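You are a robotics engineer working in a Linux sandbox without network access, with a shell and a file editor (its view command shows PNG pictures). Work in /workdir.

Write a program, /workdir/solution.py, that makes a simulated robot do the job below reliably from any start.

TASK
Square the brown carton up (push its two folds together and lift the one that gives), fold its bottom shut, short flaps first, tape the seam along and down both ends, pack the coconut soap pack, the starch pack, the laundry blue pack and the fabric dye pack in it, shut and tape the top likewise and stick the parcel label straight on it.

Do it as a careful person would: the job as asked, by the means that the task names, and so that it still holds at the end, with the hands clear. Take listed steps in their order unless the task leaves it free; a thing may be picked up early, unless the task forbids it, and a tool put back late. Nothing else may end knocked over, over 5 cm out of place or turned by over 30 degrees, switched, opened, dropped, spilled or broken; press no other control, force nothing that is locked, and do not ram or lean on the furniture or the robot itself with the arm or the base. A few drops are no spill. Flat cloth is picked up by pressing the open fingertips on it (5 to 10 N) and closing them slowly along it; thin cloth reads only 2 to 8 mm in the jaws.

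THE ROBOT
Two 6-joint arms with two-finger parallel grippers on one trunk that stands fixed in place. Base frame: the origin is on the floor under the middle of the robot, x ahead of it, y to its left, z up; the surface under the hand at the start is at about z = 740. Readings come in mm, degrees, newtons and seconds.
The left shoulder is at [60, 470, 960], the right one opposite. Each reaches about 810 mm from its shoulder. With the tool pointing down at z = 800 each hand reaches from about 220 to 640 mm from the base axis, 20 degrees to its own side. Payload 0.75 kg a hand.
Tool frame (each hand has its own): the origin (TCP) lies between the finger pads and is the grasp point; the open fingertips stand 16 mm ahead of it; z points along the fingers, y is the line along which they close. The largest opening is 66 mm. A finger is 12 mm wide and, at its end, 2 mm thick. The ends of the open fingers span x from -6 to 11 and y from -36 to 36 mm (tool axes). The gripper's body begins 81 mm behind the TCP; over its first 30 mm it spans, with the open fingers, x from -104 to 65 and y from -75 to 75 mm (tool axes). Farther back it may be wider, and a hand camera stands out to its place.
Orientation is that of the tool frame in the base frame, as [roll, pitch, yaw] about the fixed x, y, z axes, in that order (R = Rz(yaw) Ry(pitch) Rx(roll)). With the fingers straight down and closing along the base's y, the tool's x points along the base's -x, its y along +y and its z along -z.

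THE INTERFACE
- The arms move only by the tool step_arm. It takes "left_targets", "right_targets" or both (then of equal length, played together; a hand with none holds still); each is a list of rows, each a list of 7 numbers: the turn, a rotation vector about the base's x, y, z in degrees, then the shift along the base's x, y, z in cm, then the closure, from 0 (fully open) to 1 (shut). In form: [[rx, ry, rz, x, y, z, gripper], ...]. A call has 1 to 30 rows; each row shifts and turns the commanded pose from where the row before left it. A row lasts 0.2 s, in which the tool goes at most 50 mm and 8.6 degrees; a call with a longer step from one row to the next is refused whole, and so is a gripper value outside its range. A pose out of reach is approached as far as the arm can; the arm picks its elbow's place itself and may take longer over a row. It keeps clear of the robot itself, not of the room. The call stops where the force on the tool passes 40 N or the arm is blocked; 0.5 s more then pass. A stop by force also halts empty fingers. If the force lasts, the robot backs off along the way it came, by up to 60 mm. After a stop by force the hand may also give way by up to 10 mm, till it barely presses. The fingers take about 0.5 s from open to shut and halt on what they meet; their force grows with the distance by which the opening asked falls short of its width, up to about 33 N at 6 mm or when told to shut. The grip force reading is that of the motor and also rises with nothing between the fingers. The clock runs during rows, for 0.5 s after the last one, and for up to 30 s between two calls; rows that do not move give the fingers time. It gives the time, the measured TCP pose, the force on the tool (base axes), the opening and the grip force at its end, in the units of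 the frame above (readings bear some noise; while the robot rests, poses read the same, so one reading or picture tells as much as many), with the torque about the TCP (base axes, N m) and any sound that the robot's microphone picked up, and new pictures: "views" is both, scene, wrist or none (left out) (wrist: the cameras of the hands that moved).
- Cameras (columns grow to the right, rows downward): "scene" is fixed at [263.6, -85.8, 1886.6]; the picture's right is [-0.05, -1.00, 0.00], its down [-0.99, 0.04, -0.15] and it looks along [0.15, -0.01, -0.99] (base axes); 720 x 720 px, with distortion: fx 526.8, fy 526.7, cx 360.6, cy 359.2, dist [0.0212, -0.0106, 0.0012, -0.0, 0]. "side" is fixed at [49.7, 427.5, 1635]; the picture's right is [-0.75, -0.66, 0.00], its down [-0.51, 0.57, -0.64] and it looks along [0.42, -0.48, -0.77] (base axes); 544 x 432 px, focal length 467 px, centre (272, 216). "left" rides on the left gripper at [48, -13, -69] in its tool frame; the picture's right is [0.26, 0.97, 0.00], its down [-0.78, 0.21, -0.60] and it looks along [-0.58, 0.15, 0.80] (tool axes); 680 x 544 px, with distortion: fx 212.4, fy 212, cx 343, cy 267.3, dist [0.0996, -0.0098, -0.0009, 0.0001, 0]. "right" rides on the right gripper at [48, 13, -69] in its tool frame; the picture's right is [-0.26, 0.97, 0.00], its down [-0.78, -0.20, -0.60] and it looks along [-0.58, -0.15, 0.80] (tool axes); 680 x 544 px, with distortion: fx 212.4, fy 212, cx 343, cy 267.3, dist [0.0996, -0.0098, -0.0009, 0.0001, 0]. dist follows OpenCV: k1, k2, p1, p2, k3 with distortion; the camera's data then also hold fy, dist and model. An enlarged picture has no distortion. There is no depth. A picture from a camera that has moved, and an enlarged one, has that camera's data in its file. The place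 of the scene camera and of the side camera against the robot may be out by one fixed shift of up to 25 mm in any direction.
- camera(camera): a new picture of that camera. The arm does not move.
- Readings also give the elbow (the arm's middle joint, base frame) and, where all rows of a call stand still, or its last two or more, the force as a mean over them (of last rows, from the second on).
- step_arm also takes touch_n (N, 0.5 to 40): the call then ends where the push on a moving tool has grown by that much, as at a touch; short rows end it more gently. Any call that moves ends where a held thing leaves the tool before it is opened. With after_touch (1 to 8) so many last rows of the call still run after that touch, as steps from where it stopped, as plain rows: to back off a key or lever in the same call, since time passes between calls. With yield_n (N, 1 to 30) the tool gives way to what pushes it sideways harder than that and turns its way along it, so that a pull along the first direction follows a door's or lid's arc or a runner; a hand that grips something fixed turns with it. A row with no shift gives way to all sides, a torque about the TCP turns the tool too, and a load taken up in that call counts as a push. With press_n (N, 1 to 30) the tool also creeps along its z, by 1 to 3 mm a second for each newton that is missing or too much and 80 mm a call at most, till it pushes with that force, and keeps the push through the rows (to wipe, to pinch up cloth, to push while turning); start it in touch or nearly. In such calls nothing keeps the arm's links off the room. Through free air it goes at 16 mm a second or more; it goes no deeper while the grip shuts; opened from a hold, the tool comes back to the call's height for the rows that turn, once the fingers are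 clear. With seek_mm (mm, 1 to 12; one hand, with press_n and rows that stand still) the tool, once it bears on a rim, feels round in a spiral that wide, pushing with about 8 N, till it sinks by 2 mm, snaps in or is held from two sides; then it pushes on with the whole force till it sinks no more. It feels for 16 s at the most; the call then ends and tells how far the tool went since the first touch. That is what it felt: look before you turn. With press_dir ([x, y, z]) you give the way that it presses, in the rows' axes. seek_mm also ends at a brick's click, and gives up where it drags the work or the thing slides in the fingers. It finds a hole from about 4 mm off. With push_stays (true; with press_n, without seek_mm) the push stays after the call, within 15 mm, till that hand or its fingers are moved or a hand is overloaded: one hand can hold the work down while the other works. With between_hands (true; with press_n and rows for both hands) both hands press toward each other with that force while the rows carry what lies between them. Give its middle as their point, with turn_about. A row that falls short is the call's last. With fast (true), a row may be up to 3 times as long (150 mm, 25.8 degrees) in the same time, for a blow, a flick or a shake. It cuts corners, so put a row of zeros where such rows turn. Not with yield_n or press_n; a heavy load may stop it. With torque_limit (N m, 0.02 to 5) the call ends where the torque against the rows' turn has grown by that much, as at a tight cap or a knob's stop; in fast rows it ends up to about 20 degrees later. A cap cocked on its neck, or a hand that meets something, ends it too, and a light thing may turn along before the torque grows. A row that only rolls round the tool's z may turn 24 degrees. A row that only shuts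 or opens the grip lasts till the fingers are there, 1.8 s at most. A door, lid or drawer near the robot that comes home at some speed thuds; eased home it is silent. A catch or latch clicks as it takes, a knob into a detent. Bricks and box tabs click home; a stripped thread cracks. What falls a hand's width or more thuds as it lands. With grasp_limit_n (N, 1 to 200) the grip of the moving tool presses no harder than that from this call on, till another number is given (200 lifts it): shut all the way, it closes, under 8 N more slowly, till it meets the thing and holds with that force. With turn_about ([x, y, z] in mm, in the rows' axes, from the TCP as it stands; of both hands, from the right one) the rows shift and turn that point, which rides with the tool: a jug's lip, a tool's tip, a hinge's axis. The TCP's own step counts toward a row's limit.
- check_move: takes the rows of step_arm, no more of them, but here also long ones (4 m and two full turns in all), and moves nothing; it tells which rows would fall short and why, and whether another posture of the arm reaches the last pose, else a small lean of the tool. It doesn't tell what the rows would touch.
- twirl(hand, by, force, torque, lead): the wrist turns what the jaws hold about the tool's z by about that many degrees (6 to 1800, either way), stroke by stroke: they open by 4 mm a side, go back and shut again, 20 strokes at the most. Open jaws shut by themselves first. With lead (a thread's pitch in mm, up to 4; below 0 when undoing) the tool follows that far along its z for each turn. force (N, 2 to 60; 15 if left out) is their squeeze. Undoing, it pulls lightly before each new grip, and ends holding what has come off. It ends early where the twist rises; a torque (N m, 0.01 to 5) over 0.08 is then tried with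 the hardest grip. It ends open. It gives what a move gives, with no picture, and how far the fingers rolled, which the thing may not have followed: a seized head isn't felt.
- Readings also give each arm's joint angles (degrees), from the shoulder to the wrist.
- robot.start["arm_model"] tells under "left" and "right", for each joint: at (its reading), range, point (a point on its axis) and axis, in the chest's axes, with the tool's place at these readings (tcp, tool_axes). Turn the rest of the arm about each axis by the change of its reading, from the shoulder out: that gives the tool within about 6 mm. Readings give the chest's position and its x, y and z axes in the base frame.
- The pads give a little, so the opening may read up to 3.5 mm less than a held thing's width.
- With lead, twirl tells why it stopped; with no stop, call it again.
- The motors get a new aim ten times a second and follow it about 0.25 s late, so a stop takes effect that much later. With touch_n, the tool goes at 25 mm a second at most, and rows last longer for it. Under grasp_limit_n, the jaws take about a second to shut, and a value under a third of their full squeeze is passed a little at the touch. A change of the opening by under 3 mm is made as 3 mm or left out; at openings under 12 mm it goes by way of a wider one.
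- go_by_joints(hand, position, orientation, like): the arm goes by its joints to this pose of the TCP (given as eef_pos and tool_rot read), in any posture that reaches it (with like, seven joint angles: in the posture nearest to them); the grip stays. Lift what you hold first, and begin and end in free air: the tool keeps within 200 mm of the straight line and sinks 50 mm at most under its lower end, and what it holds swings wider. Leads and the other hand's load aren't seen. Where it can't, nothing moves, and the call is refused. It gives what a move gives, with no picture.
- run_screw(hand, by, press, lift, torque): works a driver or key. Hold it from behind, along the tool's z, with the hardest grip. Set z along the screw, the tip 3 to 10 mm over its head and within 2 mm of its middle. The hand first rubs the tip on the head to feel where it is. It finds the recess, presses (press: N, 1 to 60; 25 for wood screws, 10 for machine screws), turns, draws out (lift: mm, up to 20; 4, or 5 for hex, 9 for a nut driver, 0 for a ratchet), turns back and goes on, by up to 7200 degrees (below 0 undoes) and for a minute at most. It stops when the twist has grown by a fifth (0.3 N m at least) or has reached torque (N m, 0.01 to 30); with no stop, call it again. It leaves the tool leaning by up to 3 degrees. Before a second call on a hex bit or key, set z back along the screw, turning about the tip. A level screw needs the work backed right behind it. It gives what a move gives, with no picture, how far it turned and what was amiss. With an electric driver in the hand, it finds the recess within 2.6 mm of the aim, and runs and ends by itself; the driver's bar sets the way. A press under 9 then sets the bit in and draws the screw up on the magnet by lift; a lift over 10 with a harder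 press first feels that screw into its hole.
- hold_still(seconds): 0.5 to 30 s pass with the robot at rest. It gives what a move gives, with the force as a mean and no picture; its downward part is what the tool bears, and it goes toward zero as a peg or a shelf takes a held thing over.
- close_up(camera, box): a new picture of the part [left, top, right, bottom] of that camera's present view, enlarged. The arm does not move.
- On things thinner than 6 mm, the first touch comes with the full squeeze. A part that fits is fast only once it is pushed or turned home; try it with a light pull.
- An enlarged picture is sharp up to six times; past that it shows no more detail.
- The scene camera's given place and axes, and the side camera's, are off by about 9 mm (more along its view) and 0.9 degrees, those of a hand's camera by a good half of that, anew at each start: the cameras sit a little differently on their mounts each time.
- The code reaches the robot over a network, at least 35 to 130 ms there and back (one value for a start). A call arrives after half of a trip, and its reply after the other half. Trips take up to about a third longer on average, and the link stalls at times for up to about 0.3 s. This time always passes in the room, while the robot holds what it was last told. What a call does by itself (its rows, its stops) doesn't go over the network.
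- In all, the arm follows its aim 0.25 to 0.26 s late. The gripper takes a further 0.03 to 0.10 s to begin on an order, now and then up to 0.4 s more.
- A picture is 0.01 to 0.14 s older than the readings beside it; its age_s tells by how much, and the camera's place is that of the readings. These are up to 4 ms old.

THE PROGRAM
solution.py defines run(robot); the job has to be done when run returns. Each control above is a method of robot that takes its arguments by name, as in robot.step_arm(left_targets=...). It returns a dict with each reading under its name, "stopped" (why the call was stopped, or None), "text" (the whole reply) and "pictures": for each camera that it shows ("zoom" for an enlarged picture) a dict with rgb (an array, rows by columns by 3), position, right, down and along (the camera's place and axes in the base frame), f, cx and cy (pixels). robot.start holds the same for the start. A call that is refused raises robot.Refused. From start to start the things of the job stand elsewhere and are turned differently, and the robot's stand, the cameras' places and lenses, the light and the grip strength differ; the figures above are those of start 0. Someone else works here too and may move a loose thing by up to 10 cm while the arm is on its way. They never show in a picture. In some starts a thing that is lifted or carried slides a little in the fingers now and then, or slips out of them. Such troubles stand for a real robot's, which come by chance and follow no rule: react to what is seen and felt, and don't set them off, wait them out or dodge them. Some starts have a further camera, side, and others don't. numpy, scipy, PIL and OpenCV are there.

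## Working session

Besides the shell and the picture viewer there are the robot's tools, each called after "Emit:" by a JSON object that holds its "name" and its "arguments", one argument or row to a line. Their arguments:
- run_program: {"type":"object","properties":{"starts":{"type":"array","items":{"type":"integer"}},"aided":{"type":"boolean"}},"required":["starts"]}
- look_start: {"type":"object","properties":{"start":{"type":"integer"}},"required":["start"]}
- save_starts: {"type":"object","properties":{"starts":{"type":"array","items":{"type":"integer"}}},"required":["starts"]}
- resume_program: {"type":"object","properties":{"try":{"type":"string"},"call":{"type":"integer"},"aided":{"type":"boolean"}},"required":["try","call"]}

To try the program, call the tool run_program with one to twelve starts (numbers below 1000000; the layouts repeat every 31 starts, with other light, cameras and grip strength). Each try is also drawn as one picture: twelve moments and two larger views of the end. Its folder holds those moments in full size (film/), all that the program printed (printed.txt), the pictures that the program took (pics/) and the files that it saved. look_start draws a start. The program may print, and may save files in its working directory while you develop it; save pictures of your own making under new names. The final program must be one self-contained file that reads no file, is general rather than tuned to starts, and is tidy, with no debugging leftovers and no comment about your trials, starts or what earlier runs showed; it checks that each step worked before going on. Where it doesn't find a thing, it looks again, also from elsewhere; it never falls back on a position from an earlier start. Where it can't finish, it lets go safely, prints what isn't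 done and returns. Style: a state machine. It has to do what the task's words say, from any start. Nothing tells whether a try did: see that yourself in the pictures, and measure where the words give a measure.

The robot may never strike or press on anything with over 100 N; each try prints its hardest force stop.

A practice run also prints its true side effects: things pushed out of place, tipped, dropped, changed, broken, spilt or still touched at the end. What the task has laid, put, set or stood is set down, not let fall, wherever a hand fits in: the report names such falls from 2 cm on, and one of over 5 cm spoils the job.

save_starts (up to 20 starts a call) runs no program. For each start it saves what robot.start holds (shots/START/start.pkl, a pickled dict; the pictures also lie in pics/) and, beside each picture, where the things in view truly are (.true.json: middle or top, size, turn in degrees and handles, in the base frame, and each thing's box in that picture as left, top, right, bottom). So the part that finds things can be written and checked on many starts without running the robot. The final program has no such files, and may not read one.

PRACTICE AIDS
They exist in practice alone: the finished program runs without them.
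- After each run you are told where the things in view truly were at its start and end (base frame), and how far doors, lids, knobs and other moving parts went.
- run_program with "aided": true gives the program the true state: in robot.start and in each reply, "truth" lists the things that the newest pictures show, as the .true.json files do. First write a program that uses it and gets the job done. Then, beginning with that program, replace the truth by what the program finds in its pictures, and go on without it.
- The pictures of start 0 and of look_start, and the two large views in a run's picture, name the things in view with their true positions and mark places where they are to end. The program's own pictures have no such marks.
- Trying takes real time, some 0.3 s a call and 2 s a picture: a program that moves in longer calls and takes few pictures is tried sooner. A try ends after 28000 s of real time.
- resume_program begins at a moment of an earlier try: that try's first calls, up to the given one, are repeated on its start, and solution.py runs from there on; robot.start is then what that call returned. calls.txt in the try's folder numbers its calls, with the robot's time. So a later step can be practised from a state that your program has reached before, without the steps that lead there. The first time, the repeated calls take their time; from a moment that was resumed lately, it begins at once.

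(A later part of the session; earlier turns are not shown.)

```bash
cd /workdir && cat src/a_motion.py
```

```text
"""Squares up a flat carton, tapes its bottom, packs it, tapes its top and labels it.

Lengths are in mm, angles in degrees, forces in newtons, all in the base frame unless said otherwise.
"""
from collections import Counter, namedtuple
from itertools import product

import cv2
import numpy as np
from scipy.optimize import least_squares
from scipy.spatial.transform import Rotation

TABLE = 740.0
X, Y, Z = np.eye(3)
ZERO = np.zeros(3)


class Trouble(Exception):
    """A step did not go as it should."""


class Blocked(Trouble):
    """A motion was stopped by force or fell short."""


# ------------------------------------------------------------------ geometry

def vec(*values):
    return np.array(values, float)


def unit(v):
    return np.asarray(v, float) / np.linalg.norm(v)


def sin(a):
    return np.sin(np.radians(a))


def cos(a):
    return np.cos(np.radians(a))


def tan(a):
    return np.tan(np.radians(a))


def atan2(y, x):
    return np.degrees(np.arctan2(y, x))


def wrap(a, period=360):
    return (a + period / 2) % period - period / 2


def turn(rotvec):
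    return Rotation.from_rotvec(rotvec, degrees=True).as_matrix()


def turn_between(a, b):
    """The rotation vector that takes the axes a to the axes b."""
    return Rotation.from_matrix(b @ a.T).as_rotvec(degrees=True)


def yaw(a):
    c, s = cos(a), sin(a)
    return np.array([[c, -s, 0], [s, c, 0], [0, 0, 1]])


def pitch(a):
    c, s = cos(a), sin(a)
    return np.array([[c, 0, s], [0, 1, 0], [-s, 0, c]])


def axes(z, y):
    """Tool axes with the fingers along z, closing as nearly along y as they can."""
    z = unit(z)
    y = unit(y - z * (y @ z))
    return np.stack([np.cross(y, z), y, z], 1)


def leaning(y, *leans):
    """Tool axes that point down and close along y, with the wrist leant by each (direction, angle)."""
    return axes(-Z - sum(d * tan(a) for d, a in leans), y)


class Place:
    """A level frame on the table: u runs along a thing, n across it."""

    def __init__(self, x, y, heading):
        self.centre = vec(x, y, TABLE)
        self.heading = heading
        self.u, self.n = yaw(heading).T[:2]

    def at(self, u=0.0, n=0.0, z=0.0):
        return self.centre + self.u * u + self.n * n + Z * z

    def local(self, p):
        return (p - self.centre) @ yaw(self.heading)

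    def placed(self, points):
        return self.centre + points @ yaw(self.heading).T

    def moved(self, u=0.0, n=0.0, turned=0.0):
        return Place(*self.at(u, n)[:2], self.heading + turned)

    def near(self, other, distance, angle):
        return np.linalg.norm(self.centre - other.centre) < distance and abs(wrap(self.heading - other.heading)) < angle


class Block(namedtuple("Block", "place length width height")):
    """A box that stands on the table."""

    def distance(self, points):
        """From the nearest of the points; below zero where one lies inside."""
        beyond = np.abs(self.place.local(points)) - vec(self.length / 2, self.width / 2, self.height)
        return (np.linalg.norm(np.maximum(beyond, 0), axis=1) + np.minimum(beyond.max(1), 0)).min()


# ------------------------------------------------------------------ the arms

HANDS = ("left", "right")
SIDE = {"left": -1, "right": 1}
SHOULDER = {"left": vec(60, 470, 960), "right": vec(60, -470, 960)}
UPPER_ARM, FOREARM, HAND, ELBOW_KINK = 305.94, 300.0, 199.7, 11.31
LOWEST, HIGHEST = vec(-172, -102, 4, -172, -103, -172), vec(172, 68, 176, 172, 124, 172)
STICTION = vec(0.2, 1.1, 0.5, 0.22, 0.23, 0.28)     # how far each joint stays behind its command
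GIVE = vec(0.37, 0.27, 0.14, 0.59, 0.14, 2.1)       # how far each joint yields to one N m
FINGERTIPS = vec(0, 0, 16)
FULL_OPENING = 66.0
CRUISE = 285.0                                      # the height above the table that is clear of all the work
HULL = np.array([(x, y, z) for x in (-25, 25) for y in (-75, -35, 0, 35, 75) for z in (-81, -111)]
                + [(x, y, z) for x, z in ((65, -69), (65, -94), (-101, -96), (-90, -150)) for y in (-25, 25)]
                + [(x, y, z) for x in (-35, 35) for y in (-35, 35) for z in (-140, -200)]
                + [(x, y, -35) for x in (-18, 22) for y in (-52, 52)], float)      # points on the hand's body
PEDESTAL = Block(Place(0, 0, 0), 340, 1300, 94)

Way = namedtuple("Way", "p R grip push", defaults=(None,) * 4)
Way.__doc__ = "A waypoint: the working point, tool axes, closure and force to exert; None keeps the last."


def links(hand, q):
    """The elbow, the wrist, the tool's axes and the six joint axes at the joint angles q."""
    s = SIDE[hand]
    trunk = yaw(s * q[0])
    forearm = trunk @ pitch(q[1] + q[2])
    rolled = forearm @ yaw(s * q[3])
    R = rolled @ pitch(q[4]) @ yaw(s * q[5])
    elbow = SHOULDER[hand] + (trunk @ pitch(q[1] + ELBOW_KINK))[:, 2] * UPPER_ARM
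    wrist = elbow + forearm[:, 2] * FOREARM
    return elbow, wrist, R, (s * Z, trunk[:, 1], trunk[:, 1], s * forearm[:, 2], rolled[:, 1], s * R[:, 2])


def forward(hand, q):
    _, wrist, R, _ = links(hand, q)
    return wrist + R[:, 2] * HAND, R


def inverse(hand, p, R):
    """The joint angles (elbow up, wrist bent forward) of a TCP pose, or None where it is too far."""
    s = SIDE[hand]
    w = p - R[:, 2] * HAND - SHOULDER[hand]
    d = np.linalg.norm(w)
    if d > UPPER_ARM + FOREARM - 2:
        return None
    base = atan2(w[1], w[0])
    raised = np.degrees(np.arccos((UPPER_ARM ** 2 + d * d - FOREARM ** 2) / (2 * UPPER_ARM * d)))
    bent = np.degrees(np.arccos((d * d - UPPER_ARM ** 2 - FOREARM ** 2) / (2 * UPPER_ARM * FOREARM)))
    shoulder = atan2(np.hypot(w[0], w[1]), w[2]) - raised - ELBOW_KINK
    elbow = bent + ELBOW_KINK
    M = (yaw(base) @ pitch(shoulder + elbow)).T @ R
    return vec(s * base, shoulder, elbow, s * atan2(M[1, 2], M[0, 2]),
               np.degrees(np.arccos(np.clip(M[2, 2], -1, 1))), s * atan2(M[2, 1], -M[2, 0]))


def sag(hand, q):
    """How far the joints sink under the arm's own weight."""
    _, _, R, axis = links(hand, q)
    moment, out = np.cross(R[:, 2], -Z), sin(q[1] + q[2])
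    return vec(0, 1.2 * sin(q[1] + ELBOW_KINK) + 0.55 * out, 0.4 * out,
               0.55 * moment @ axis[3], 0.15 * moment @ axis[4], 0)


def strain(hand, q, force, point):
    """How far the joints' commands must lead for a point of the tool to exert a force."""
    elbow, wrist, R, axis = links(hand, q)
    p = wrist + R @ (point + Z * HAND)
    pivots = (SHOULDER[hand], SHOULDER[hand], elbow, wrist, wrist, wrist)
    return GIVE * vec(*[np.cross(p - o, force) @ a for o, a in zip(pivots, axis)]) / 1000


class Arm:
    """One arm's calibration, its load and what it was last told."""

    def __init__(self, hand):
        self.hand = hand
        self.offset, self.shift = np.zeros(6), ZERO     # true pose = forward(reading + offset) + shift
        self.mount = np.zeros(6)                        # the hand camera's turn and shift on its mount
        self.point = FINGERTIPS                         # the working point, in the tool's frame
        self.weight, self.weight_at, self.load = 0.0, ZERO, []  # the load's parts are convex, in the tool's frame
        self.grip, self.push = 0.0, ZERO
        self.command = self.aim = None
        self.adrift = False                             # whether the commanded pose is only roughly known
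        self.lag, self.trim = np.zeros(6), np.zeros(6)

    def pose(self, q):
        p, R = forward(self.hand, q + self.offset)
        return p + self.shift + R @ self.point, R

    def solve(self, p, R):
        """The joint readings that put the working point at p, or None where the arm can't."""
        q = inverse(self.hand, p - self.shift - R @ self.point, R)
        if q is None or np.any(q - self.offset < LOWEST) or np.any(q - self.offset > HIGHEST):
            return None
        return q - self.offset

    def leeway(self, ways, obstacles=()):
        """How far the arm stays from its limits and from obstacles; below zero where it can't follow the waypoints."""
        path = [inverse(self.hand, way.p - self.shift - way.R @ self.point, way.R) for way in ways]
        if any(q is None for q in path):
            return -100.0
        path = np.array(path) - self.offset
        if len(path) > 1 and np.abs(np.diff(path, axis=0))[:, 3:].max() > 130:
            return -100.0
        hull = np.concatenate([way.p + (HULL - self.point) @ way.R.T for way in ways])
        room = min(block.distance(hull) for block in (PEDESTAL, *obstacles))
        elbow = min(path[:, 2].min() - 18, 160 - path[:, 2].max())
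        return min((path - LOWEST).min(), (HIGHEST - path).min(), elbow, path[:, 4].min() - 8, room / 3)

    def arch(self, q, steps):
        """The way to q with the joints turning evenly, and the shoulder drawn back so that the hand leaves and arrives steeply."""
        points = np.array([self.pose(k)[0] for k in np.linspace(self.aim, q, 21)])
        gone = np.append(0, np.cumsum(np.linalg.norm(np.diff(points[:, :2], axis=0), axis=1)))
        wanted = np.minimum(TABLE + CRUISE, np.minimum(points[0, 2] + gone / 2, points[-1, 2] + (gone[-1] - gone) / 2))
        rise = np.degrees((wanted - points[:, 2]) / np.linalg.norm((points - SHOULDER[self.hand])[:, :2], axis=1))
        back = np.clip(max(rise[1:-1] / sin(np.arange(9, 180, 9))), 0, 9)
        return np.linspace(self.aim, q, steps + 1) - np.outer(sin(np.linspace(0, 180, steps + 1)), vec(0, back, 0, 0, 0, 0))

    def lead(self, q, lag, push):
        """The TCP pose to command so that the soft joints come to rest at q."""
        load = strain(self.hand, q, push, self.point) + strain(self.hand, q, Z * self.weight, self.weight_at)
        return forward(self.hand, q - sag(self.hand, q) + STICTION * lag + self.trim + load)

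    def unload(self):
        self.point, self.weight, self.load = FINGERTIPS, 0.0, []

    def restart(self, command, q, adrift):
        self.command, self.aim, self.push, self.adrift = command, q, ZERO, adrift
        self.lag, self.trim = np.clip(sag(self.hand, q) / STICTION, -1, 1), np.zeros(6)


class Body:
    """Moves the two arms in true coordinates, allowing for their sag, friction and give."""

    def __init__(self, robot):
        self.robot = robot
        self.reading = robot.start
        self.arms = {hand: Arm(hand) for hand in HANDS}
        self.sounds = []

    def call(self, control, **arguments):
        try:
            reply = getattr(self.robot, control)(**arguments)
        except self.robot.Refused as refusal:
            raise Trouble(f"{control} was refused: {refusal}") from refusal
        if "left_eef_pos" in reply:
            self.reading = reply
        if reply.get("heard"):
            self.sounds += str(reply["heard"]).split(", ")
        return reply

    def joints(self, hand):
        return np.array(self.reading[hand + "_joint angles"], float)[[0, 1, 3, 4, 5, 6]]

    def pose(self, hand):
        return self.arms[hand].pose(self.joints(hand))

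    def aim(self, hand):
        return self.arms[hand].pose(self.arms[hand].aim)

    def miss(self, hand):
        """Where the working point is, less where it should be."""
        return self.pose(hand)[0] - self.aim(hand)[0]

    def opening(self, hand):
        return self.reading[hand + "_grip_width"]

    def holds(self, hand):
        """Whether a hand is shut on something as thick as a pack or a handle."""
        return self.arms[hand].grip == 1 and self.opening(hand) > 15

    def ease(self, ways, obstacles=()):
        return min(self.arms[hand].leeway(ways[hand], obstacles) for hand in ways)

    def choose(self, options, plan, enough=6, obstacles=()):
        """The first option whose waypoints the hands follow with ease, or else the easiest."""
        return max(options, key=lambda option: min(enough, self.ease(plan(option), obstacles)))

    def wait(self, seconds):
        self.call("hold_still", seconds=seconds)

    def take_over(self, hand, p, R):
        """Brings an arm to a pose by the robot's own planner, which fixes its commanded pose."""
        angles = Rotation.from_matrix(R).as_euler("xyz", degrees=True)
        self.call("go_by_joints", hand=hand, position=p.tolist(), orientation=angles.tolist(),
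                  like=[float(a) for a in self.reading[hand + "_joint angles"]])
        self.arms[hand].restart((p, R), self.joints(hand), False)

    def steady(self, *hands):
        """Fixes the commanded poses again that a stop has left uncertain."""
        for hand in hands:
            arm = self.arms[hand]
            if arm.adrift:
                self.take_over(hand, *forward(hand, arm.aim - sag(hand, arm.aim)))

    def grip(self, hand, closure, **options):
        """Shuts or opens the fingers with the arm at rest; gives the opening reached."""
        self.arms[hand].grip = closure
        self.call("step_arm", **{hand + "_targets": [[0, 0, 0, 0, 0, 0, closure]] * 2}, **options)
        return self.opening(hand)

    def move(self, ways, step=25, twist=6):
        """Straight moves through waypoints, the hands in time with each other; step is mm a row."""
        legs = {}
        for hand, way in ways.items():
            arm = self.arms[hand]
            legs[hand] = [Way(*self.aim(hand), arm.grip, arm.push)]
            for given in ([way] if isinstance(way, Way) else way):
                legs[hand].append(Way(*[old if new is None else new for old, new in zip(legs[hand][-1], given)]))
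        paths = {hand: [] for hand in legs}
        for i in range(1, max(map(len, legs.values()))):
            pairs = {hand: (leg[min(i - 1, len(leg) - 1)], leg[min(i, len(leg) - 1)]) for hand, leg in legs.items()}
            rows = max(max(np.linalg.norm(b.p - a.p) / step, np.linalg.norm(turn_between(a.R, b.R)) / twist,
                           np.linalg.norm(b.push - a.push) / 4) for a, b in pairs.values())
            rows = max(1, int(np.ceil(rows - 1e-6)))
            for hand, (a, b) in pairs.items():
                for k in np.arange(1, rows + 1) / rows:
                    q = self.arms[hand].solve(a.p + (b.p - a.p) * k, turn(turn_between(a.R, b.R) * k) @ a.R)
                    last = paths[hand][-1][0] if paths[hand] else self.arms[hand].aim
                    if q is None or np.abs(q - last).max() > 60:
                        raise Trouble(f"the {hand} arm can't go straight to {b.p.round()}")
                    paths[hand].append((q, b.grip, a.push + (b.push - a.push) * k))
        self.play(paths)

    def swing(self, ways, step=42, twist=7.5):
        """Moves by the joints through free air."""
        self.steady(*ways)
        ends = {hand: self.arms[hand].solve(way.p, way.R) for hand, way in ways.items()}
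        for hand, q in ends.items():
            if q is None:
                raise Trouble(f"the {hand} arm can't reach {ways[hand].p.round()}")
        if all(np.abs(q - self.arms[hand].aim).max() < 0.1 and ways[hand].grip is None for hand, q in ends.items()):
            return
        rows = 1
        for hand, q in ends.items():
            poses = [forward(hand, k) for k in self.arms[hand].arch(q, 20)]
            for (p, R), (p2, R2) in zip(poses, poses[1:]):
                rows = max(rows, 20 * np.linalg.norm(p2 - p) / step, 20 * np.linalg.norm(turn_between(R, R2)) / twist)
        paths = {}
        for hand, q in ends.items():
            arm = self.arms[hand]
            grip = arm.grip if ways[hand].grip is None else ways[hand].grip
            paths[hand] = [(k, grip, ZERO) for k in arm.arch(q, int(np.ceil(rows)))[1:]]
        self.play(paths)

    def settle(self, *hands, within=1.5, tries=3):
        """Trims the commands of free hands until they stand where they should."""
        for _ in range(tries):
            astray = [hand for hand in hands if np.linalg.norm(self.miss(hand)) > within]
            if not astray:
                return
            for hand in astray:
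                arm = self.arms[hand]
                error = arm.aim - self.joints(hand)
                wrong, onward = np.abs(error) > 0.1, np.sign(error) == np.sign(arm.lag)
                arm.trim = np.clip(arm.trim + error * wrong * np.where(onward, 0.9, 0.5), -0.7, 0.7)
                lag = np.sign(error) * np.where(onward, np.maximum(np.abs(arm.lag), 0.8), 0.5)
                arm.lag = np.where(wrong, lag, arm.lag)
            self.play({hand: [(self.arms[hand].aim, self.arms[hand].grip, self.arms[hand].push)] for hand in astray})

    def play(self, paths):
        """Sends paths of (joint angles, closure, force) to the robot as rows."""
        states = {}
        for hand, path in paths.items():
            arm = self.arms[hand]
            states[hand] = [(arm.command, arm.aim, arm.lag, arm.grip, arm.push)]
            for q, grip, push in path:
                _, last, lag, _, _ = states[hand][-1]
                lag = np.clip(lag + (q - last) / 0.15, -1, 1)
                states[hand].append((arm.lead(q, lag, push), q, lag, grip, push))
        rows, after = {hand: [] for hand in paths}, {hand: [] for hand in paths}
        for i in range(1, len(next(iter(states.values())))):
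            steps = {hand: (s[i][0][0] - s[i - 1][0][0], turn_between(s[i - 1][0][1], s[i][0][1]))
                     for hand, s in states.items()}
            parts = 1 + int(max(max(np.linalg.norm(d) / 49, np.linalg.norm(r) / 8.5) for d, r in steps.values()))
            for hand, (shift, rotvec) in steps.items():
                (p, R), q = states[hand][i - 1][:2]
                _, q2, lag, grip, push = states[hand][i]
                for k in np.arange(1, parts + 1) / parts:
                    rows[hand].append([float(v) for v in (*rotvec / parts, *shift / parts / 10, grip)])
                    after[hand].append(((p + shift * k, turn(rotvec * k) @ R), q + (q2 - q) * k, lag, grip, push))
        for i in range(0, len(next(iter(rows.values()))), 30):
            reply = self.call("step_arm", **{hand + "_targets": rows[hand][i:i + 30] for hand in rows})
            short = any("out of reach" in key for key in reply)
            for hand in rows:
                arm = self.arms[hand]
                arm.command, arm.aim, arm.lag, arm.grip, arm.push = after[hand][i:i + 30][-1]
            if reply["stopped"] or short:
                for hand in rows:
                    self.regain(hand, after[hand][i:i + 30], "now the measured" in str(reply["stopped"]))
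                raise Blocked(reply["stopped"] or "a pose was out of reach")

    def regain(self, hand, planned, reset):
        """Works out the commanded pose after a call that ended early."""
        p = vec(*self.reading[hand + "_eef_pos"])
        R = Rotation.from_euler("xyz", self.reading[hand + "_tool_rot"], degrees=True).as_matrix()
        q = self.joints(hand)
        nearest = min(planned, key=lambda state: np.abs(state[1] - q).sum())
        self.arms[hand].restart((p, R) if reset else nearest[0], q, True)
```

```bash
cd /workdir && sed -n 1,480p src/d_job.py
```

```text
# ------------------------------------------------------------------ the job

STEPS = ("square the carton up", "fold the bottom shut", "tape the bottom", *[f"pack the {name}" for name in PACKS],
         "fold the top shut", "tape the top", "put the tape gun back", "stick the label on")
END_WALL = LENGTH / 2 + CARD
SEAM_HEIGHT = {"bottom": 179.0, "top": 105.5}           # of the shut flaps, with that face of the carton up
SPREAD = {"bottom": 0, "top": -38}                      # how far in the long flaps stand before they are folded
TAPE_DOWN = {"bottom": (54, 50), "top": (45, 43)}       # how far down the near and the far end the roller goes
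GUN_LEAN, GUN_ANGLE = 15.0, 35.0                        # of the fingers toward the nose: picking up, and in use
GUN_WEIGHT, GUN_NOSE, ROLLER_RADIUS = 4.5, 191.0, 12.0
GUN_GRIP, GUN_BALANCE = vec(55.5, 0, -7), vec(110, 10, 0)
GUN_DISCS = ((-50, 0, 12), (-10, 0, 12), (30, 0, 12), (70, 0, 14), (*GUN_ROLL[:2], 54), (190, -15, 25), (*GUN_ROLLER[:2], 14))
GUN_OUTLINE = np.concatenate([cylinder(vec(x, y, 5), np.eye(3), radius, 0) for x, y, radius in GUN_DISCS])
GUN_HAND = cylinder(vec(GUN_GRIP[0] - 10, 0, 5), np.eye(3), 38, 0)     # the room that the fingers take at the handle
ROLLING = END_WALL + ROLLER_RADIUS                      # where the roller's middle is on an end wall
WALL_TILT, WALL_TWIST = {1: -4, -1: 64}, {1: 10, -1: 8} # of the gun on the near and the far end; of the hand beyond that
FLOOR, PACK_BITE = 7.5, 16.0
PACKING = {                                             # place in the carton, lean of the hand that puts it there
    "coconut soap pack": (52, -35, 25), "starch pack": (52, 35, 25),
    "laundry blue pack": (-48, -35, -6), "fabric dye pack": (-48, 35, -6),
}
LABEL_ASIDE = 29.0
FINGER_CORNER = vec(-6, 0, 16)
BACK_OF_TABLE = Block(Place(900, 0, 0), 500, 2000, 450)
BEYOND_CARTON = (vec(-40, 400, 390), vec(-150, 300, 450), vec(60, 330, 440))    # a hand camera's places, from the left
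OVERHEAD = ((-50, 400, Y), (-90, 420, X), (40, 330, Y))                         # its places ahead and up, and its wide way


class Folds(namedtuple("Folds", "K near back rest floor", defaults=(2.0, 0.0))):
    """The poses that square up the carton lying at K.

    The hands work at near along the folds, the left one leant across by back;
    rest and floor are the heights at which the left and the right one feel the table.
    """

    def post(self, u, z=0, lean=29):
        """The shut left hand, as a stop for the left fold."""
        K = self.K
        return Way(K.at(u, self.near, self.rest + z), turn(K.u * self.back) @ leaning(-K.u, (-K.u, lean)), 1.0)

    def guard(self, angle):
        """The left hand, climbing the wall that rises over it."""
        height = np.interp(angle, [68, 78, 88, 100], [0, 16, 34, 58])
        return self.post(-114 + height / tan(angle), height, np.interp(angle, [68, 78, 88, 100], [29, 35, 42, 48]))

    def lifter(self, u, z, lean=10, push=0):
        """The corner of the right fingers, against the right fold."""
        K = self.K
        return Way(K.at(u, self.near, self.floor + z), leaning(-K.n, (K.u, lean)), 0.8, -K.u * push)

    def arc(self, angle, inside):
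        """The right hand with the wall raised by angle, that far inside the fold's circle."""
        r = WIDTH - inside
        return self.lifter(LENGTH / 2 + r * cos(angle), CARD + r * sin(angle), np.interp(angle, [20, 60], [10, 20]))

    def ways(self):
        return {"left": [self.post(-119, 90), self.post(-119), self.guard(100)],
                "right": [self.lifter(269, 90), self.lifter(269, 0), self.arc(100, 4)]}


class Job:
    """The steps of the job; each is a state of the machine and gives the next one."""

    def __init__(self, robot):
        self.body = Body(robot)
        self.eyes = Eyes(self.body)
        self.face, self.done = "bottom", set()
        self.seen = {}                                  # the last sighting of each thing
        self.carton = self.station = self.tray = self.feeder = self.folds = None
        self.gun_home = self.gun_aside = self.gun_axes = self.label_hold = None
        self.gun_handled = False                        # since it was last seen
        self.twist = 0                                  # of the hand that presses the roller on a wall
        self.strip_whole = False                        # whether the tape has sounded as if laid in one piece
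        self.label_down = False                         # whether the label has touched the carton

    # ---- looking

    def watching(self, hand, eye, target, wide):
        """The pose that puts a hand's camera at eye, aimed at target with its wide way about along wide."""
        arm, lens = self.body.arms[hand], self.eyes.lenses[hand][0]
        ways = [Way(eye + R @ (arm.point - lens), R) for R in (axes(target - eye, wide), axes(target - eye, -wide))]
        return self.body.choose(ways, lambda way: {hand: [way]}, 30)

    def park(self, *hands, attempt=0):
        """Takes hands aside, to where their cameras see the carton."""
        target = self.station.at(z=100) if self.station else vec(430, -30, TABLE)
        self.body.swing({hand: self.watching(hand, target * [1, 1, 0] + Z * TABLE + BEYOND_CARTON[attempt] * [1, -SIDE[hand], 1],
                                             target, X) for hand in hands})

    def find(self, things, near, reach, turns, viewpoint):
        """Looks for one of these things, from up to three viewpoints; viewpoint moves the hands and names the cameras."""
        views = []
        for attempt in range(3):
            views = views[-2:] + self.eyes.look(viewpoint(attempt), near.at(z=things[0].height), max(reach) + 200)
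            sighting = self.eyes.locate(views, things, near, reach, turns)
            if sighting.sure():
                self.seen[sighting.thing.name] = sighting
                return sighting
        raise Trouble(f"the {things[0].name} can't be made out")

    def from_aside(self, attempt, hands=HANDS):
        self.park(*hands, attempt=attempt)
        return ["scene", *hands]

    def find_carton(self, *things, near=None, hands=HANDS):
        sighting = self.find(things, near or self.seen["carton"].place, (130, 130), range(-48, 49, 6),
                             lambda attempt: self.from_aside(attempt, hands))
        self.carton = sighting.place
        return sighting

    def find_from_above(self, hand, thing, near, reach, turns):
        def viewpoint(attempt):
            ahead, up, wide = OVERHEAD[attempt]
            self.body.swing({hand: self.watching(hand, vec(min(near.centre[0], 500) + ahead, near.centre[1], TABLE + up),
                                                 near.at(z=thing.height), wide)})
            return ["scene", hand]

        return self.find([thing], near, reach, turns, viewpoint).place

    def find_gun(self):
        """Looks for the lying tape gun; where someone else has moved it, that is where it belongs from now on."""
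        before = self.seen["tape gun"].place if self.gun_home else Place(380, -330, 0)
        G = self.find_from_above("right", LYING_GUN, before, (230, 230), range(-180, 180, 6))
        if not self.gun_home or not (self.gun_handled or G.near(before, 20, 10)):
            self.gun_home = G
        self.gun_handled = False
        return G

    def find_label(self):
        L = self.find_from_above("right", flat_label(FEEDER[2]), Place(440, -490, 0), (200, 220), range(-48, 49, 6))
        self.feeder = Block(L.moved(FEEDER_AHEAD), *FEEDER)
        return L

    def track_carton(self):
        """Follows the shut carton, which the hands at work on it may have shifted."""
        thing = standing(self.face, 90, 90, 1)
        views = self.eyes.look(["scene"], self.carton.at(z=thing.height), 250)
        now = self.eyes.refine(views, thing, self.carton, thing.usual, (36, 24, 14, 8, 5, 4))
        if now.sure() and not now.place.near(self.carton, 5, 2):
            self.carton = now.place

    def confirm(self, name, *cameras):
        """Makes sure, with the hands close by, that a thing is still where it was seen; gives its place."""
        before = self.seen[name]
        views = self.eyes.look(cameras, before.place.at(z=before.thing.height), 250)
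        now = self.eyes.refine(views, before.thing, before.place, before.shape, (10, 6, 4))
        if now.support < 0.35 or np.linalg.norm(now.place.centre - before.place.centre) > 8 + 3 * now.doubt:
            raise Trouble(f"the {name} is no longer where it was seen")
        return now.place if now.sure() else before.place

    # ---- small moves

    def nudge(self, shifts, step=15):
        self.body.move({hand: Way(self.body.aim(hand)[0] + shift, push=ZERO) for hand, shift in shifts.items()}, step)

    def withdraw(self, *hands):
        """Backs hands off what they press, then along their fingers, and lifts them clear of the work."""
        body = self.body
        for hand in hands:
            if body.arms[hand].push.any():
                self.nudge({hand: -unit(body.arms[hand].push) * 30}, 10)
            p, R = body.aim(hand)
            toward = unit((SHOULDER[hand] - p) * [1, 1, 0])

            def plan(pull):
                back = p - R[:, 2] * 35 + toward * pull / 5
                return {hand: [Way(back, R, push=ZERO), Way(back + Z * (TABLE + 270 - back[2]) + toward * pull, R)]}

            if p[2] < TABLE + 230:
                body.move(plan(body.choose((0, 30, 60, 100, 150), plan, 0.5)), 15)

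    def set_down(self, *hands):
        """Lowers hands until something bears what they carry."""
        body = self.body
        while all(body.miss(hand)[2] < 8 and body.aim(hand)[0][2] > TABLE + 40 for hand in hands):
            body.move({hand: Way(body.aim(hand)[0] - Z * 12) for hand in hands}, 12)

    def let_go(self, *hands):
        """Opens whatever the hands pinch and takes them away."""
        body = self.body
        for hand in hands:
            body.arms[hand].unload()
            if body.arms[hand].grip == 1 and body.opening(hand) > 2:
                body.grip(hand, max(0.0, 1 - (body.opening(hand) + 18) / FULL_OPENING), grasp_limit_n=200)
        self.withdraw(*hands)

    # ---- getting ready

    def get_ready(self):
        for hand in HANDS:
            self.body.take_over(hand, vec(350, -450 * SIDE[hand], 1080), leaning(Y))
        return self.calibrate

    def calibration_poses(self, hand, target, count):
        """Poses that show the target to a hand's camera, with the arm's joints as different as can be."""
        arm, lens = self.body.arms[hand], self.eyes.lenses[hand][0]
        toward = unit((SHOULDER[hand] - target) * [1, 1, 0])
        options = []
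        for back, aside, roll, distance in product((-10, 15, 35, 50), (-45, -22, 0, 22, 45), range(0, 360, 45), (300, 390)):
            R = leaning(yaw(roll) @ Y, (toward, back), (np.cross(Z, toward), aside))
            way = Way(target + R @ (arm.point - lens - Z * distance), R)
            if (way.p - R[:, 2] * HAND)[2] > TABLE + 300 and arm.leeway([way], [BACK_OF_TABLE]) > 12:
                options.append((arm.solve(way.p, way.R), way))
        options = [(q, way) for q, way in options if q[2] < 140]
        angles = np.array([q for q, _ in options]) * [1, 1, 1, 1, 1, 0.6]
        chosen = [np.linalg.norm(angles - angles.mean(0), axis=1).argmin()]
        while len(chosen) < count:
            chosen.append(np.linalg.norm(angles[:, None] - angles[chosen], axis=2).min(1).argmax())
        return [options[i][1] for i in sorted(chosen, key=lambda i: angles[i, 5])]

    def calibrate(self):
        """Learns how the arms and cameras truly sit from pictures of the flat carton."""
        body, eyes = self.body, self.eyes
        K = self.find([lying(FLAT, 0.2)], Place(450, 40, -90), (150, 240), range(-48, 49, 4),
                      lambda attempt: self.from_aside(attempt)[:1]).place
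        middle = K.at(WIDTH / 2, 0, 10)
        edges = [eyes.sight_flat(*eyes.look(["scene"], middle, 260), K)]
        for hand in HANDS:
            for way in self.calibration_poses(hand, middle, 8):
                try:
                    body.swing({hand: way})
                except Blocked:
                    self.park(hand)
                edges.append(eyes.sight_flat(*eyes.look([hand], middle, 0), K))
            self.park(hand)
            self.confirm("carton", "scene")
        edges = [e for e in edges if e]
        cameras = [e.view.camera for e in edges]
        if "scene" not in cameras or min(map(cameras.count, HANDS)) < 5:
            raise Trouble("the cameras did not see enough of the carton")
        left_over, K = eyes.calibrate(K, edges)
        if left_over > 1.2:
            raise Trouble("the cameras do not agree on the carton")
        self.seen["carton"] = self.seen["carton"]._replace(place=K)
        return self.survey

    def survey(self):
        """Finds the tray, the tape gun and the label feeder, among which the carton is to be worked on."""
        near, packs = Place(480, 330, 0), []
        for name in PACKS:
            packs.append(self.find_from_above("left", lying_pack(name), near, (220, 240), range(-90, 90, 10)))
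        heading = packs[0].heading + np.mean([wrap(P.heading - packs[0].heading, 180) for P in packs])
        self.tray = Block(Place(*np.mean([P.centre[:2] for P in packs], 0), heading), *TRAY)
        self.park("left")
        self.find_label()
        return self.size_up

    def choose_station(self, face):
        """A place for the standing carton that both arms work well at, clear of the tray and the tape gun."""
        gun = np.array([G.at(*p) for G in (self.seen["tape gun"].place, self.gun_home) for p in (GUN_GRIP, GUN_ROLL)])

        def place(y):
            return Place(385, y, np.interp(y, [-70, 0], [-42, -34]) if face == "bottom" else -33)

        def cost(y):
            S = place(y)
            rim = np.array([S.at(u, n) for u in np.linspace(-114, 114, 13) for n in (-79, 0, 79)])
            to_gun = Block(S, 227, 157, 200).distance(gun)
            return max(0, 18 - self.tray.distance(rim)) + max(0, 105 - to_gun) / 2 + abs(y - (-40 if face == "bottom" else -15)) / 10

        return place(min(range(-70, 21, 2), key=cost))

    # ---- squaring

    def size_up(self):
        """Picks the way of squaring the carton that the arms reach and that has the most room."""
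        body = self.body
        G = self.find_gun()
        K = self.find_carton(lying(FLAT, 0.2), lying(20), lying(50)).place
        body.arms["right"].point = FINGER_CORNER
        options = [Folds(K, *option) for option in ((0, 0), (-30, 0), (30, 0), (0, -15), (-35, 10), (-35, 20), (-35, 30))]
        ease = [min(6, body.ease(folds.ways())) for folds in options]
        body.arms["right"].unload()
        shifts = sorted((vec(x, y, 0) for x in range(0, -91, -5) for y in range(0, -71, -5)), key=np.linalg.norm)
        outline, hand = G.placed(GUN_OUTLINE), G.placed(np.concatenate([GUN_OUTLINE, GUN_HAND]))
        carton = Block(K.moved(WIDTH / 2), 374, 255, 12)

        def shortfall(block, points, shift, room):
            return max(0, min(room, block.distance(points)) - min(block.distance(points + shift * k) for k in (0.5, 1)))

        costs = [np.linalg.norm(shift) + 10 * (shortfall(self.feeder, hand, shift, 8) + shortfall(carton, outline, shift, 5)
                                               + max(0, 350 - (G.at(*GUN_BALANCE) + shift)[0]) * shift.any()) for shift in shifts]

        def cost(pair):
            i, j = pair
            folds = options[i]
            crowding = max(0, 4 + 4 * (j > 0) - Block(K.moved(290, folds.near), 42, 58, 60).distance(outline + shifts[j]))
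            crowding += max(0, 8 - self.tray.distance(K.placed(vec((-128, folds.near, 0)))))
            return costs[j] + 30 * (j > 0) + 10 * crowding + 40 * (6 - ease[i]) + i

        i, j = min(product(range(len(options)), range(len(shifts))), key=cost)
        self.folds, self.gun_aside = options[i], Place(*(G.centre + shifts[j])[:2], G.heading)
        return self.make_room if j else self.square

    def make_room(self):
        self.slide_gun(self.gun_aside)
        return self.square

    def pinch_folds(self):
        """Feels for the table, pushes the two folds together at the right height and lifts the one that gives."""
        body, F = self.body, self.folds
        body.move({"left": F.post(-119, -6), "right": F.lifter(269, -2)}, 4)
        F = self.folds = F._replace(rest=body.pose("left")[0][2] - TABLE + 0.5, floor=body.pose("right")[0][2] - TABLE - 1)

        def above(height):
            return body.pose("right")[0][2] - TABLE - F.floor - height

        z, rise = 7.5, 0.0
        for _ in range(3):
            for _ in range(4):
                body.move({"left": F.post(-116), "right": [F.lifter(268, z + 4), F.lifter(268, z), F.lifter(261, z)]}, 4)
                if abs(above(8.3)) < 1.3:
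                    break
                z -= 0.8 * above(8.3)
            body.move({"left": [F.post(-113), F.post(-103)], "right": [F.lifter(259, z), F.lifter(245, z + rise, push=10)]}, 4)
            if above(4.5) > 0:
                break
            rise -= above(7)
        body.move({"right": F.lifter(240, z + rise + 22, push=10)}, 4)
        body.move({"left": [F.post(u) for u in (-104, -106, -108)], "right": [F.arc(18, 24), F.arc(28, 15), F.arc(38, 9)]}, 6)

    def square(self):
        """Opens the carton into a tube and folds it past square, so that it springs back to square."""
        body, F, K, skew = self.body, self.folds, self.folds.K, self.seen["carton"].shape[0]
        body.arms["right"].point = FINGER_CORNER
        entry = F.lifter(269, 9) if skew < 10 else F.arc(skew, -18)
        body.swing({"left": F.post(-119, 90), "right": Way(entry.p + Z * 81, entry.R, entry.grip)})
        self.confirm("carton", "scene", *HANDS)
        self.confirm("tape gun", "scene")
        body.move({"left": F.post(-119, 6), "right": entry}, 12)
        if skew < 10:
            self.pinch_folds()
            F, skew = self.folds, 48
        body.move({"left": F.post(-110), "right": [F.arc(a, 5) for a in np.linspace(skew, 68, 4)]}, 8)
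        angles = (73, 78, 83, 88, 94, 100)
        body.move({"left": [F.guard(a) for a in angles], "right": [F.arc(a, 4) for a in angles]}, 6)
        slide = np.interp(K.centre[1], [-70, 130], [55, 130])
        self.nudge({hand: K.u * slide for hand in HANDS}, 10)
        held, start = body.aim("right")[0], body.aim("left")[0]

        def over(angle, up=0):
            return Way(held + K.u * 148 * (cos(angle) - cos(97)) + Z * (148 * (sin(angle) - sin(97)) + up))

        body.move({"left": [Way(start - K.u * 30 + Z * 10), Way(start - K.u * 140 + Z * 160)],
                   "right": [over(103), over(109)]}, 14)
        body.move({"right": [over(a) for a in np.linspace(109, 139, 5)]}, 8)
        body.wait(3)
        body.move({"right": [over(a) for a in np.linspace(139, 85, 8)]}, 8)
        body.move({"right": [over(60, 15), over(40, 120)]}, 14)
        body.arms["right"].unload()
        if self.find_carton(lying(83), lying(50), lying(20), lying(FLAT, 0.2), near=K.moved(slide)).shape[0] < 70:
            raise Trouble("the carton did not stay square")
        self.done.add("square the carton up")
        return self.stand_up

    def stand_up(self):
        body = self.body
        K, skew = self.carton, self.seen["carton"].shape[0]
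        S = self.station = self.choose_station("bottom")
        before, after = np.stack([K.u, K.n, Z], 1), np.stack([S.u, -Z, S.n], 1)

        def plan(option):
            slant, aside = option
            first = K.at(WIDTH * cos(skew) + aside, -90, 1.5 * CARD + WIDTH * sin(skew))
            last = S.at(aside, WIDTH / 2 + CARD / 2, 216)
            ways = []
            for k in np.linspace(0, 1, 13):
                p = first + (last - first) * k
                p[2] = TABLE + 216 * sin(90 * k) + 155 * cos(90 * k) + 28
                frame = turn(turn_between(before, after) * k) @ before
                ways.append(Way(p, frame @ axes(vec(sin(slant), cos(slant), -tan(14 * (1 - k))), Z)))
            R, back = ways[0].R, first - ways[0].R[:, 2] * 62
            return {"left": [Way(back + Z * 50, R, 0.25), Way(back - Z * 4, R), Way(first - Z * 2, R), *ways,
                             Way(last, ways[-1].R)]}

        ways = plan(body.choose([(20, 0), (14, 0), (7, 0), (24, -20), (26, -40), (30, -55)], plan))["left"]
        body.swing({"left": ways[0]})
        self.confirm("carton", "scene", "right")
        body.move({"left": ways[1:3]}, 14)
        body.settle("left")
        if body.grip("left", 1.0) > 7:
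            raise Trouble("the flap is not in the fingers")
        body.move({"left": ways[3:-1]}, 18, 5)
        body.move({"left": ways[-1]}, 6)
        body.grip("left", 0.6)
        self.nudge({"left": -body.aim("left")[1][:, 2] * 80})
        self.find_carton(standing("bottom", 0, 0, 3), near=S)
        return self.fold_short_flaps

    # ---- shutting a face

    def fold_short_flaps(self):
        body = self.body
        K = self.carton
        hinge = SEAM_HEIGHT[self.face] - 7
        slant = 20

        def fork(hand, angle, along, grip, off=0.0):
            out = K.u * SIDE[hand]
            lean = np.interp(angle, [90, 150], [20, 7])
            z = -Z - out * tan(lean) + K.n * tan(slant)
            R = axes(z, np.cross(K.n, z))
            p = K.at(SIDE[hand] * LENGTH / 2, 23 + 0.6 * slant, hinge) + (Z * cos(angle) - out * sin(angle)) * along
            p = p + (out * cos(angle) + Z * sin(angle)) * (CARD + off + 3 * sin(angle))
            return Way(p + R[:, 1] * (1 - grip) * FULL_OPENING / 2 * np.sign(R[:, 1] @ -out), R, grip)

        def both(poses, step):
            body.move({hand: [fork(hand, *pose) for pose in poses] for hand in HANDS}, step)

        def trial(option):
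            nonlocal slant
            slant = option
            return {hand: [fork(hand, 0, 88, 0.1, 25), fork(hand, 150, 56, 1.0)] for hand in HANDS}

        slant = body.choose((20, 24, 28, 32, 36), trial)
        body.swing({hand: fork(hand, 0, 88, 0.1, 25) for hand in HANDS})
        self.confirm("carton", "scene", *HANDS)
        both([(0, 62, 0.1, 14)], 12)
        body.settle(*HANDS, within=2.5)
        both([(0, 62, 0.3), (10, 62, 0.3), (25, 61, 0.3), (45, 60, 0.3)], 5)
        both([(70, 58, 0.4), (90, 54, 0.4), (100, 48, 0.4)], 8)
        deepest = 150 if self.face == "bottom" else 146
        both([(100, 56, 1.0)] + [(a, 56, 1.0) for a in np.linspace(110, deepest, 4)], 7)
        body.move({hand: Way(push=(K.u * SIDE[hand] - Z) * 11) for hand in HANDS})
        body.wait(20)
        body.move({hand: Way(push=ZERO) for hand in HANDS})
        both([(a, 56, 1.0) for a in (125, 100, 70)] + [(30, 100, 1.0)], 14)
        if self.find_carton(*[standing(self.face, 85, long) for long in (SPREAD[self.face], -5)]).shape[2::2].min() < 70:
            raise Trouble("a short flap did not stay folded")
        return self.fold_long_flaps

    def at_long_flap(self, K, hand, angle, along, off=0.0, push=0.0, lean=0.0):
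        """A shut fingertip by a long flap folded in by angle: along it from its crease, and off its outer face."""
        out = -K.n * SIDE[hand]
        normal = out * cos(angle) + Z * sin(angle)
        aside = -SIDE[hand] * np.interp(abs(angle), [10, 55], [17 if off >= 0 else 4, 0])
        p = K.at(aside, -SIDE[hand] * WIDTH / 2, SEAM_HEIGHT[self.face] - CARD)
        p = p + (Z * cos(angle) - out * sin(angle)) * along + normal * (CARD + off)
        return Way(p, leaning(K.n, (K.u * SIDE[hand], 36), (out, lean)), 1.0, -normal * push)

    def fold_long_flaps(self):
        body, K = self.body, self.carton

        def ways(poses, more):
            return {hand: [self.at_long_flap(K, hand, *pose, lean + more) for *pose, lean in poses] for hand in HANDS}

        folding = [(0, 56, 9, 0, 0), (10, 56, 8, 3, 0), (20, 56, 7, 6, 0), (30, 56, 5, 8, 0), (45, 56, 3, 9, 0),
                   (60, 55, 1, 10, 0), (75, 54, 0, 12, 0), (90, 54, 0, 14, 0)]
        leaving = [(75, 54, 0, 6, 0), (55, 56, 0, 0, 0), (25, 100, 0, 0, 0)]
        if self.face == "bottom":
            above, beside = (0, 110, 28, 0, 0), (0, 58, 24, 0, 0)
        else:
            above, beside = (0, 110, 72, 0, 20), (0, 36, 68, 0, 20)
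            folding = [(-35, 56, 16, 0, 20), (-20, 56, 14, 2, 14), (0, 56, 12, 2, 5), *folding]
        more = body.choose((0, 4, 8, 12, 16), lambda more: ways([above, beside, *folding, *leaving], more), 2)
        body.swing({hand: way for hand, (way,) in ways([above], more).items()})
        self.confirm("carton", "scene", *HANDS)
        body.move(ways([beside], more), 14)
        body.move(ways(folding, more), 5)
        body.wait(4)
        body.move(ways(leaving, more), 12)
        if self.find_carton(standing(self.face, 88, 53, 12), standing(self.face, 85, 0, 12)).shape[1::2].min() < 35:
            raise Trouble("a long flap did not stay folded")
        self.done.add(f"fold the {self.face} shut")
        return self.fetch_gun

    # ---- the tape gun

    def take_handle(self, at, force):
        body = self.body
        self.gun_handled = True
        self.done.discard("put the tape gun back")
        body.move({"right": at}, 15)
        body.settle("right")
        body.grip("right", 0.52, grasp_limit_n=200)
        if not 17 < body.grip("right", 1.0, grasp_limit_n=force) < 27:
            raise Trouble("the tape gun's handle is not in the fingers")
```

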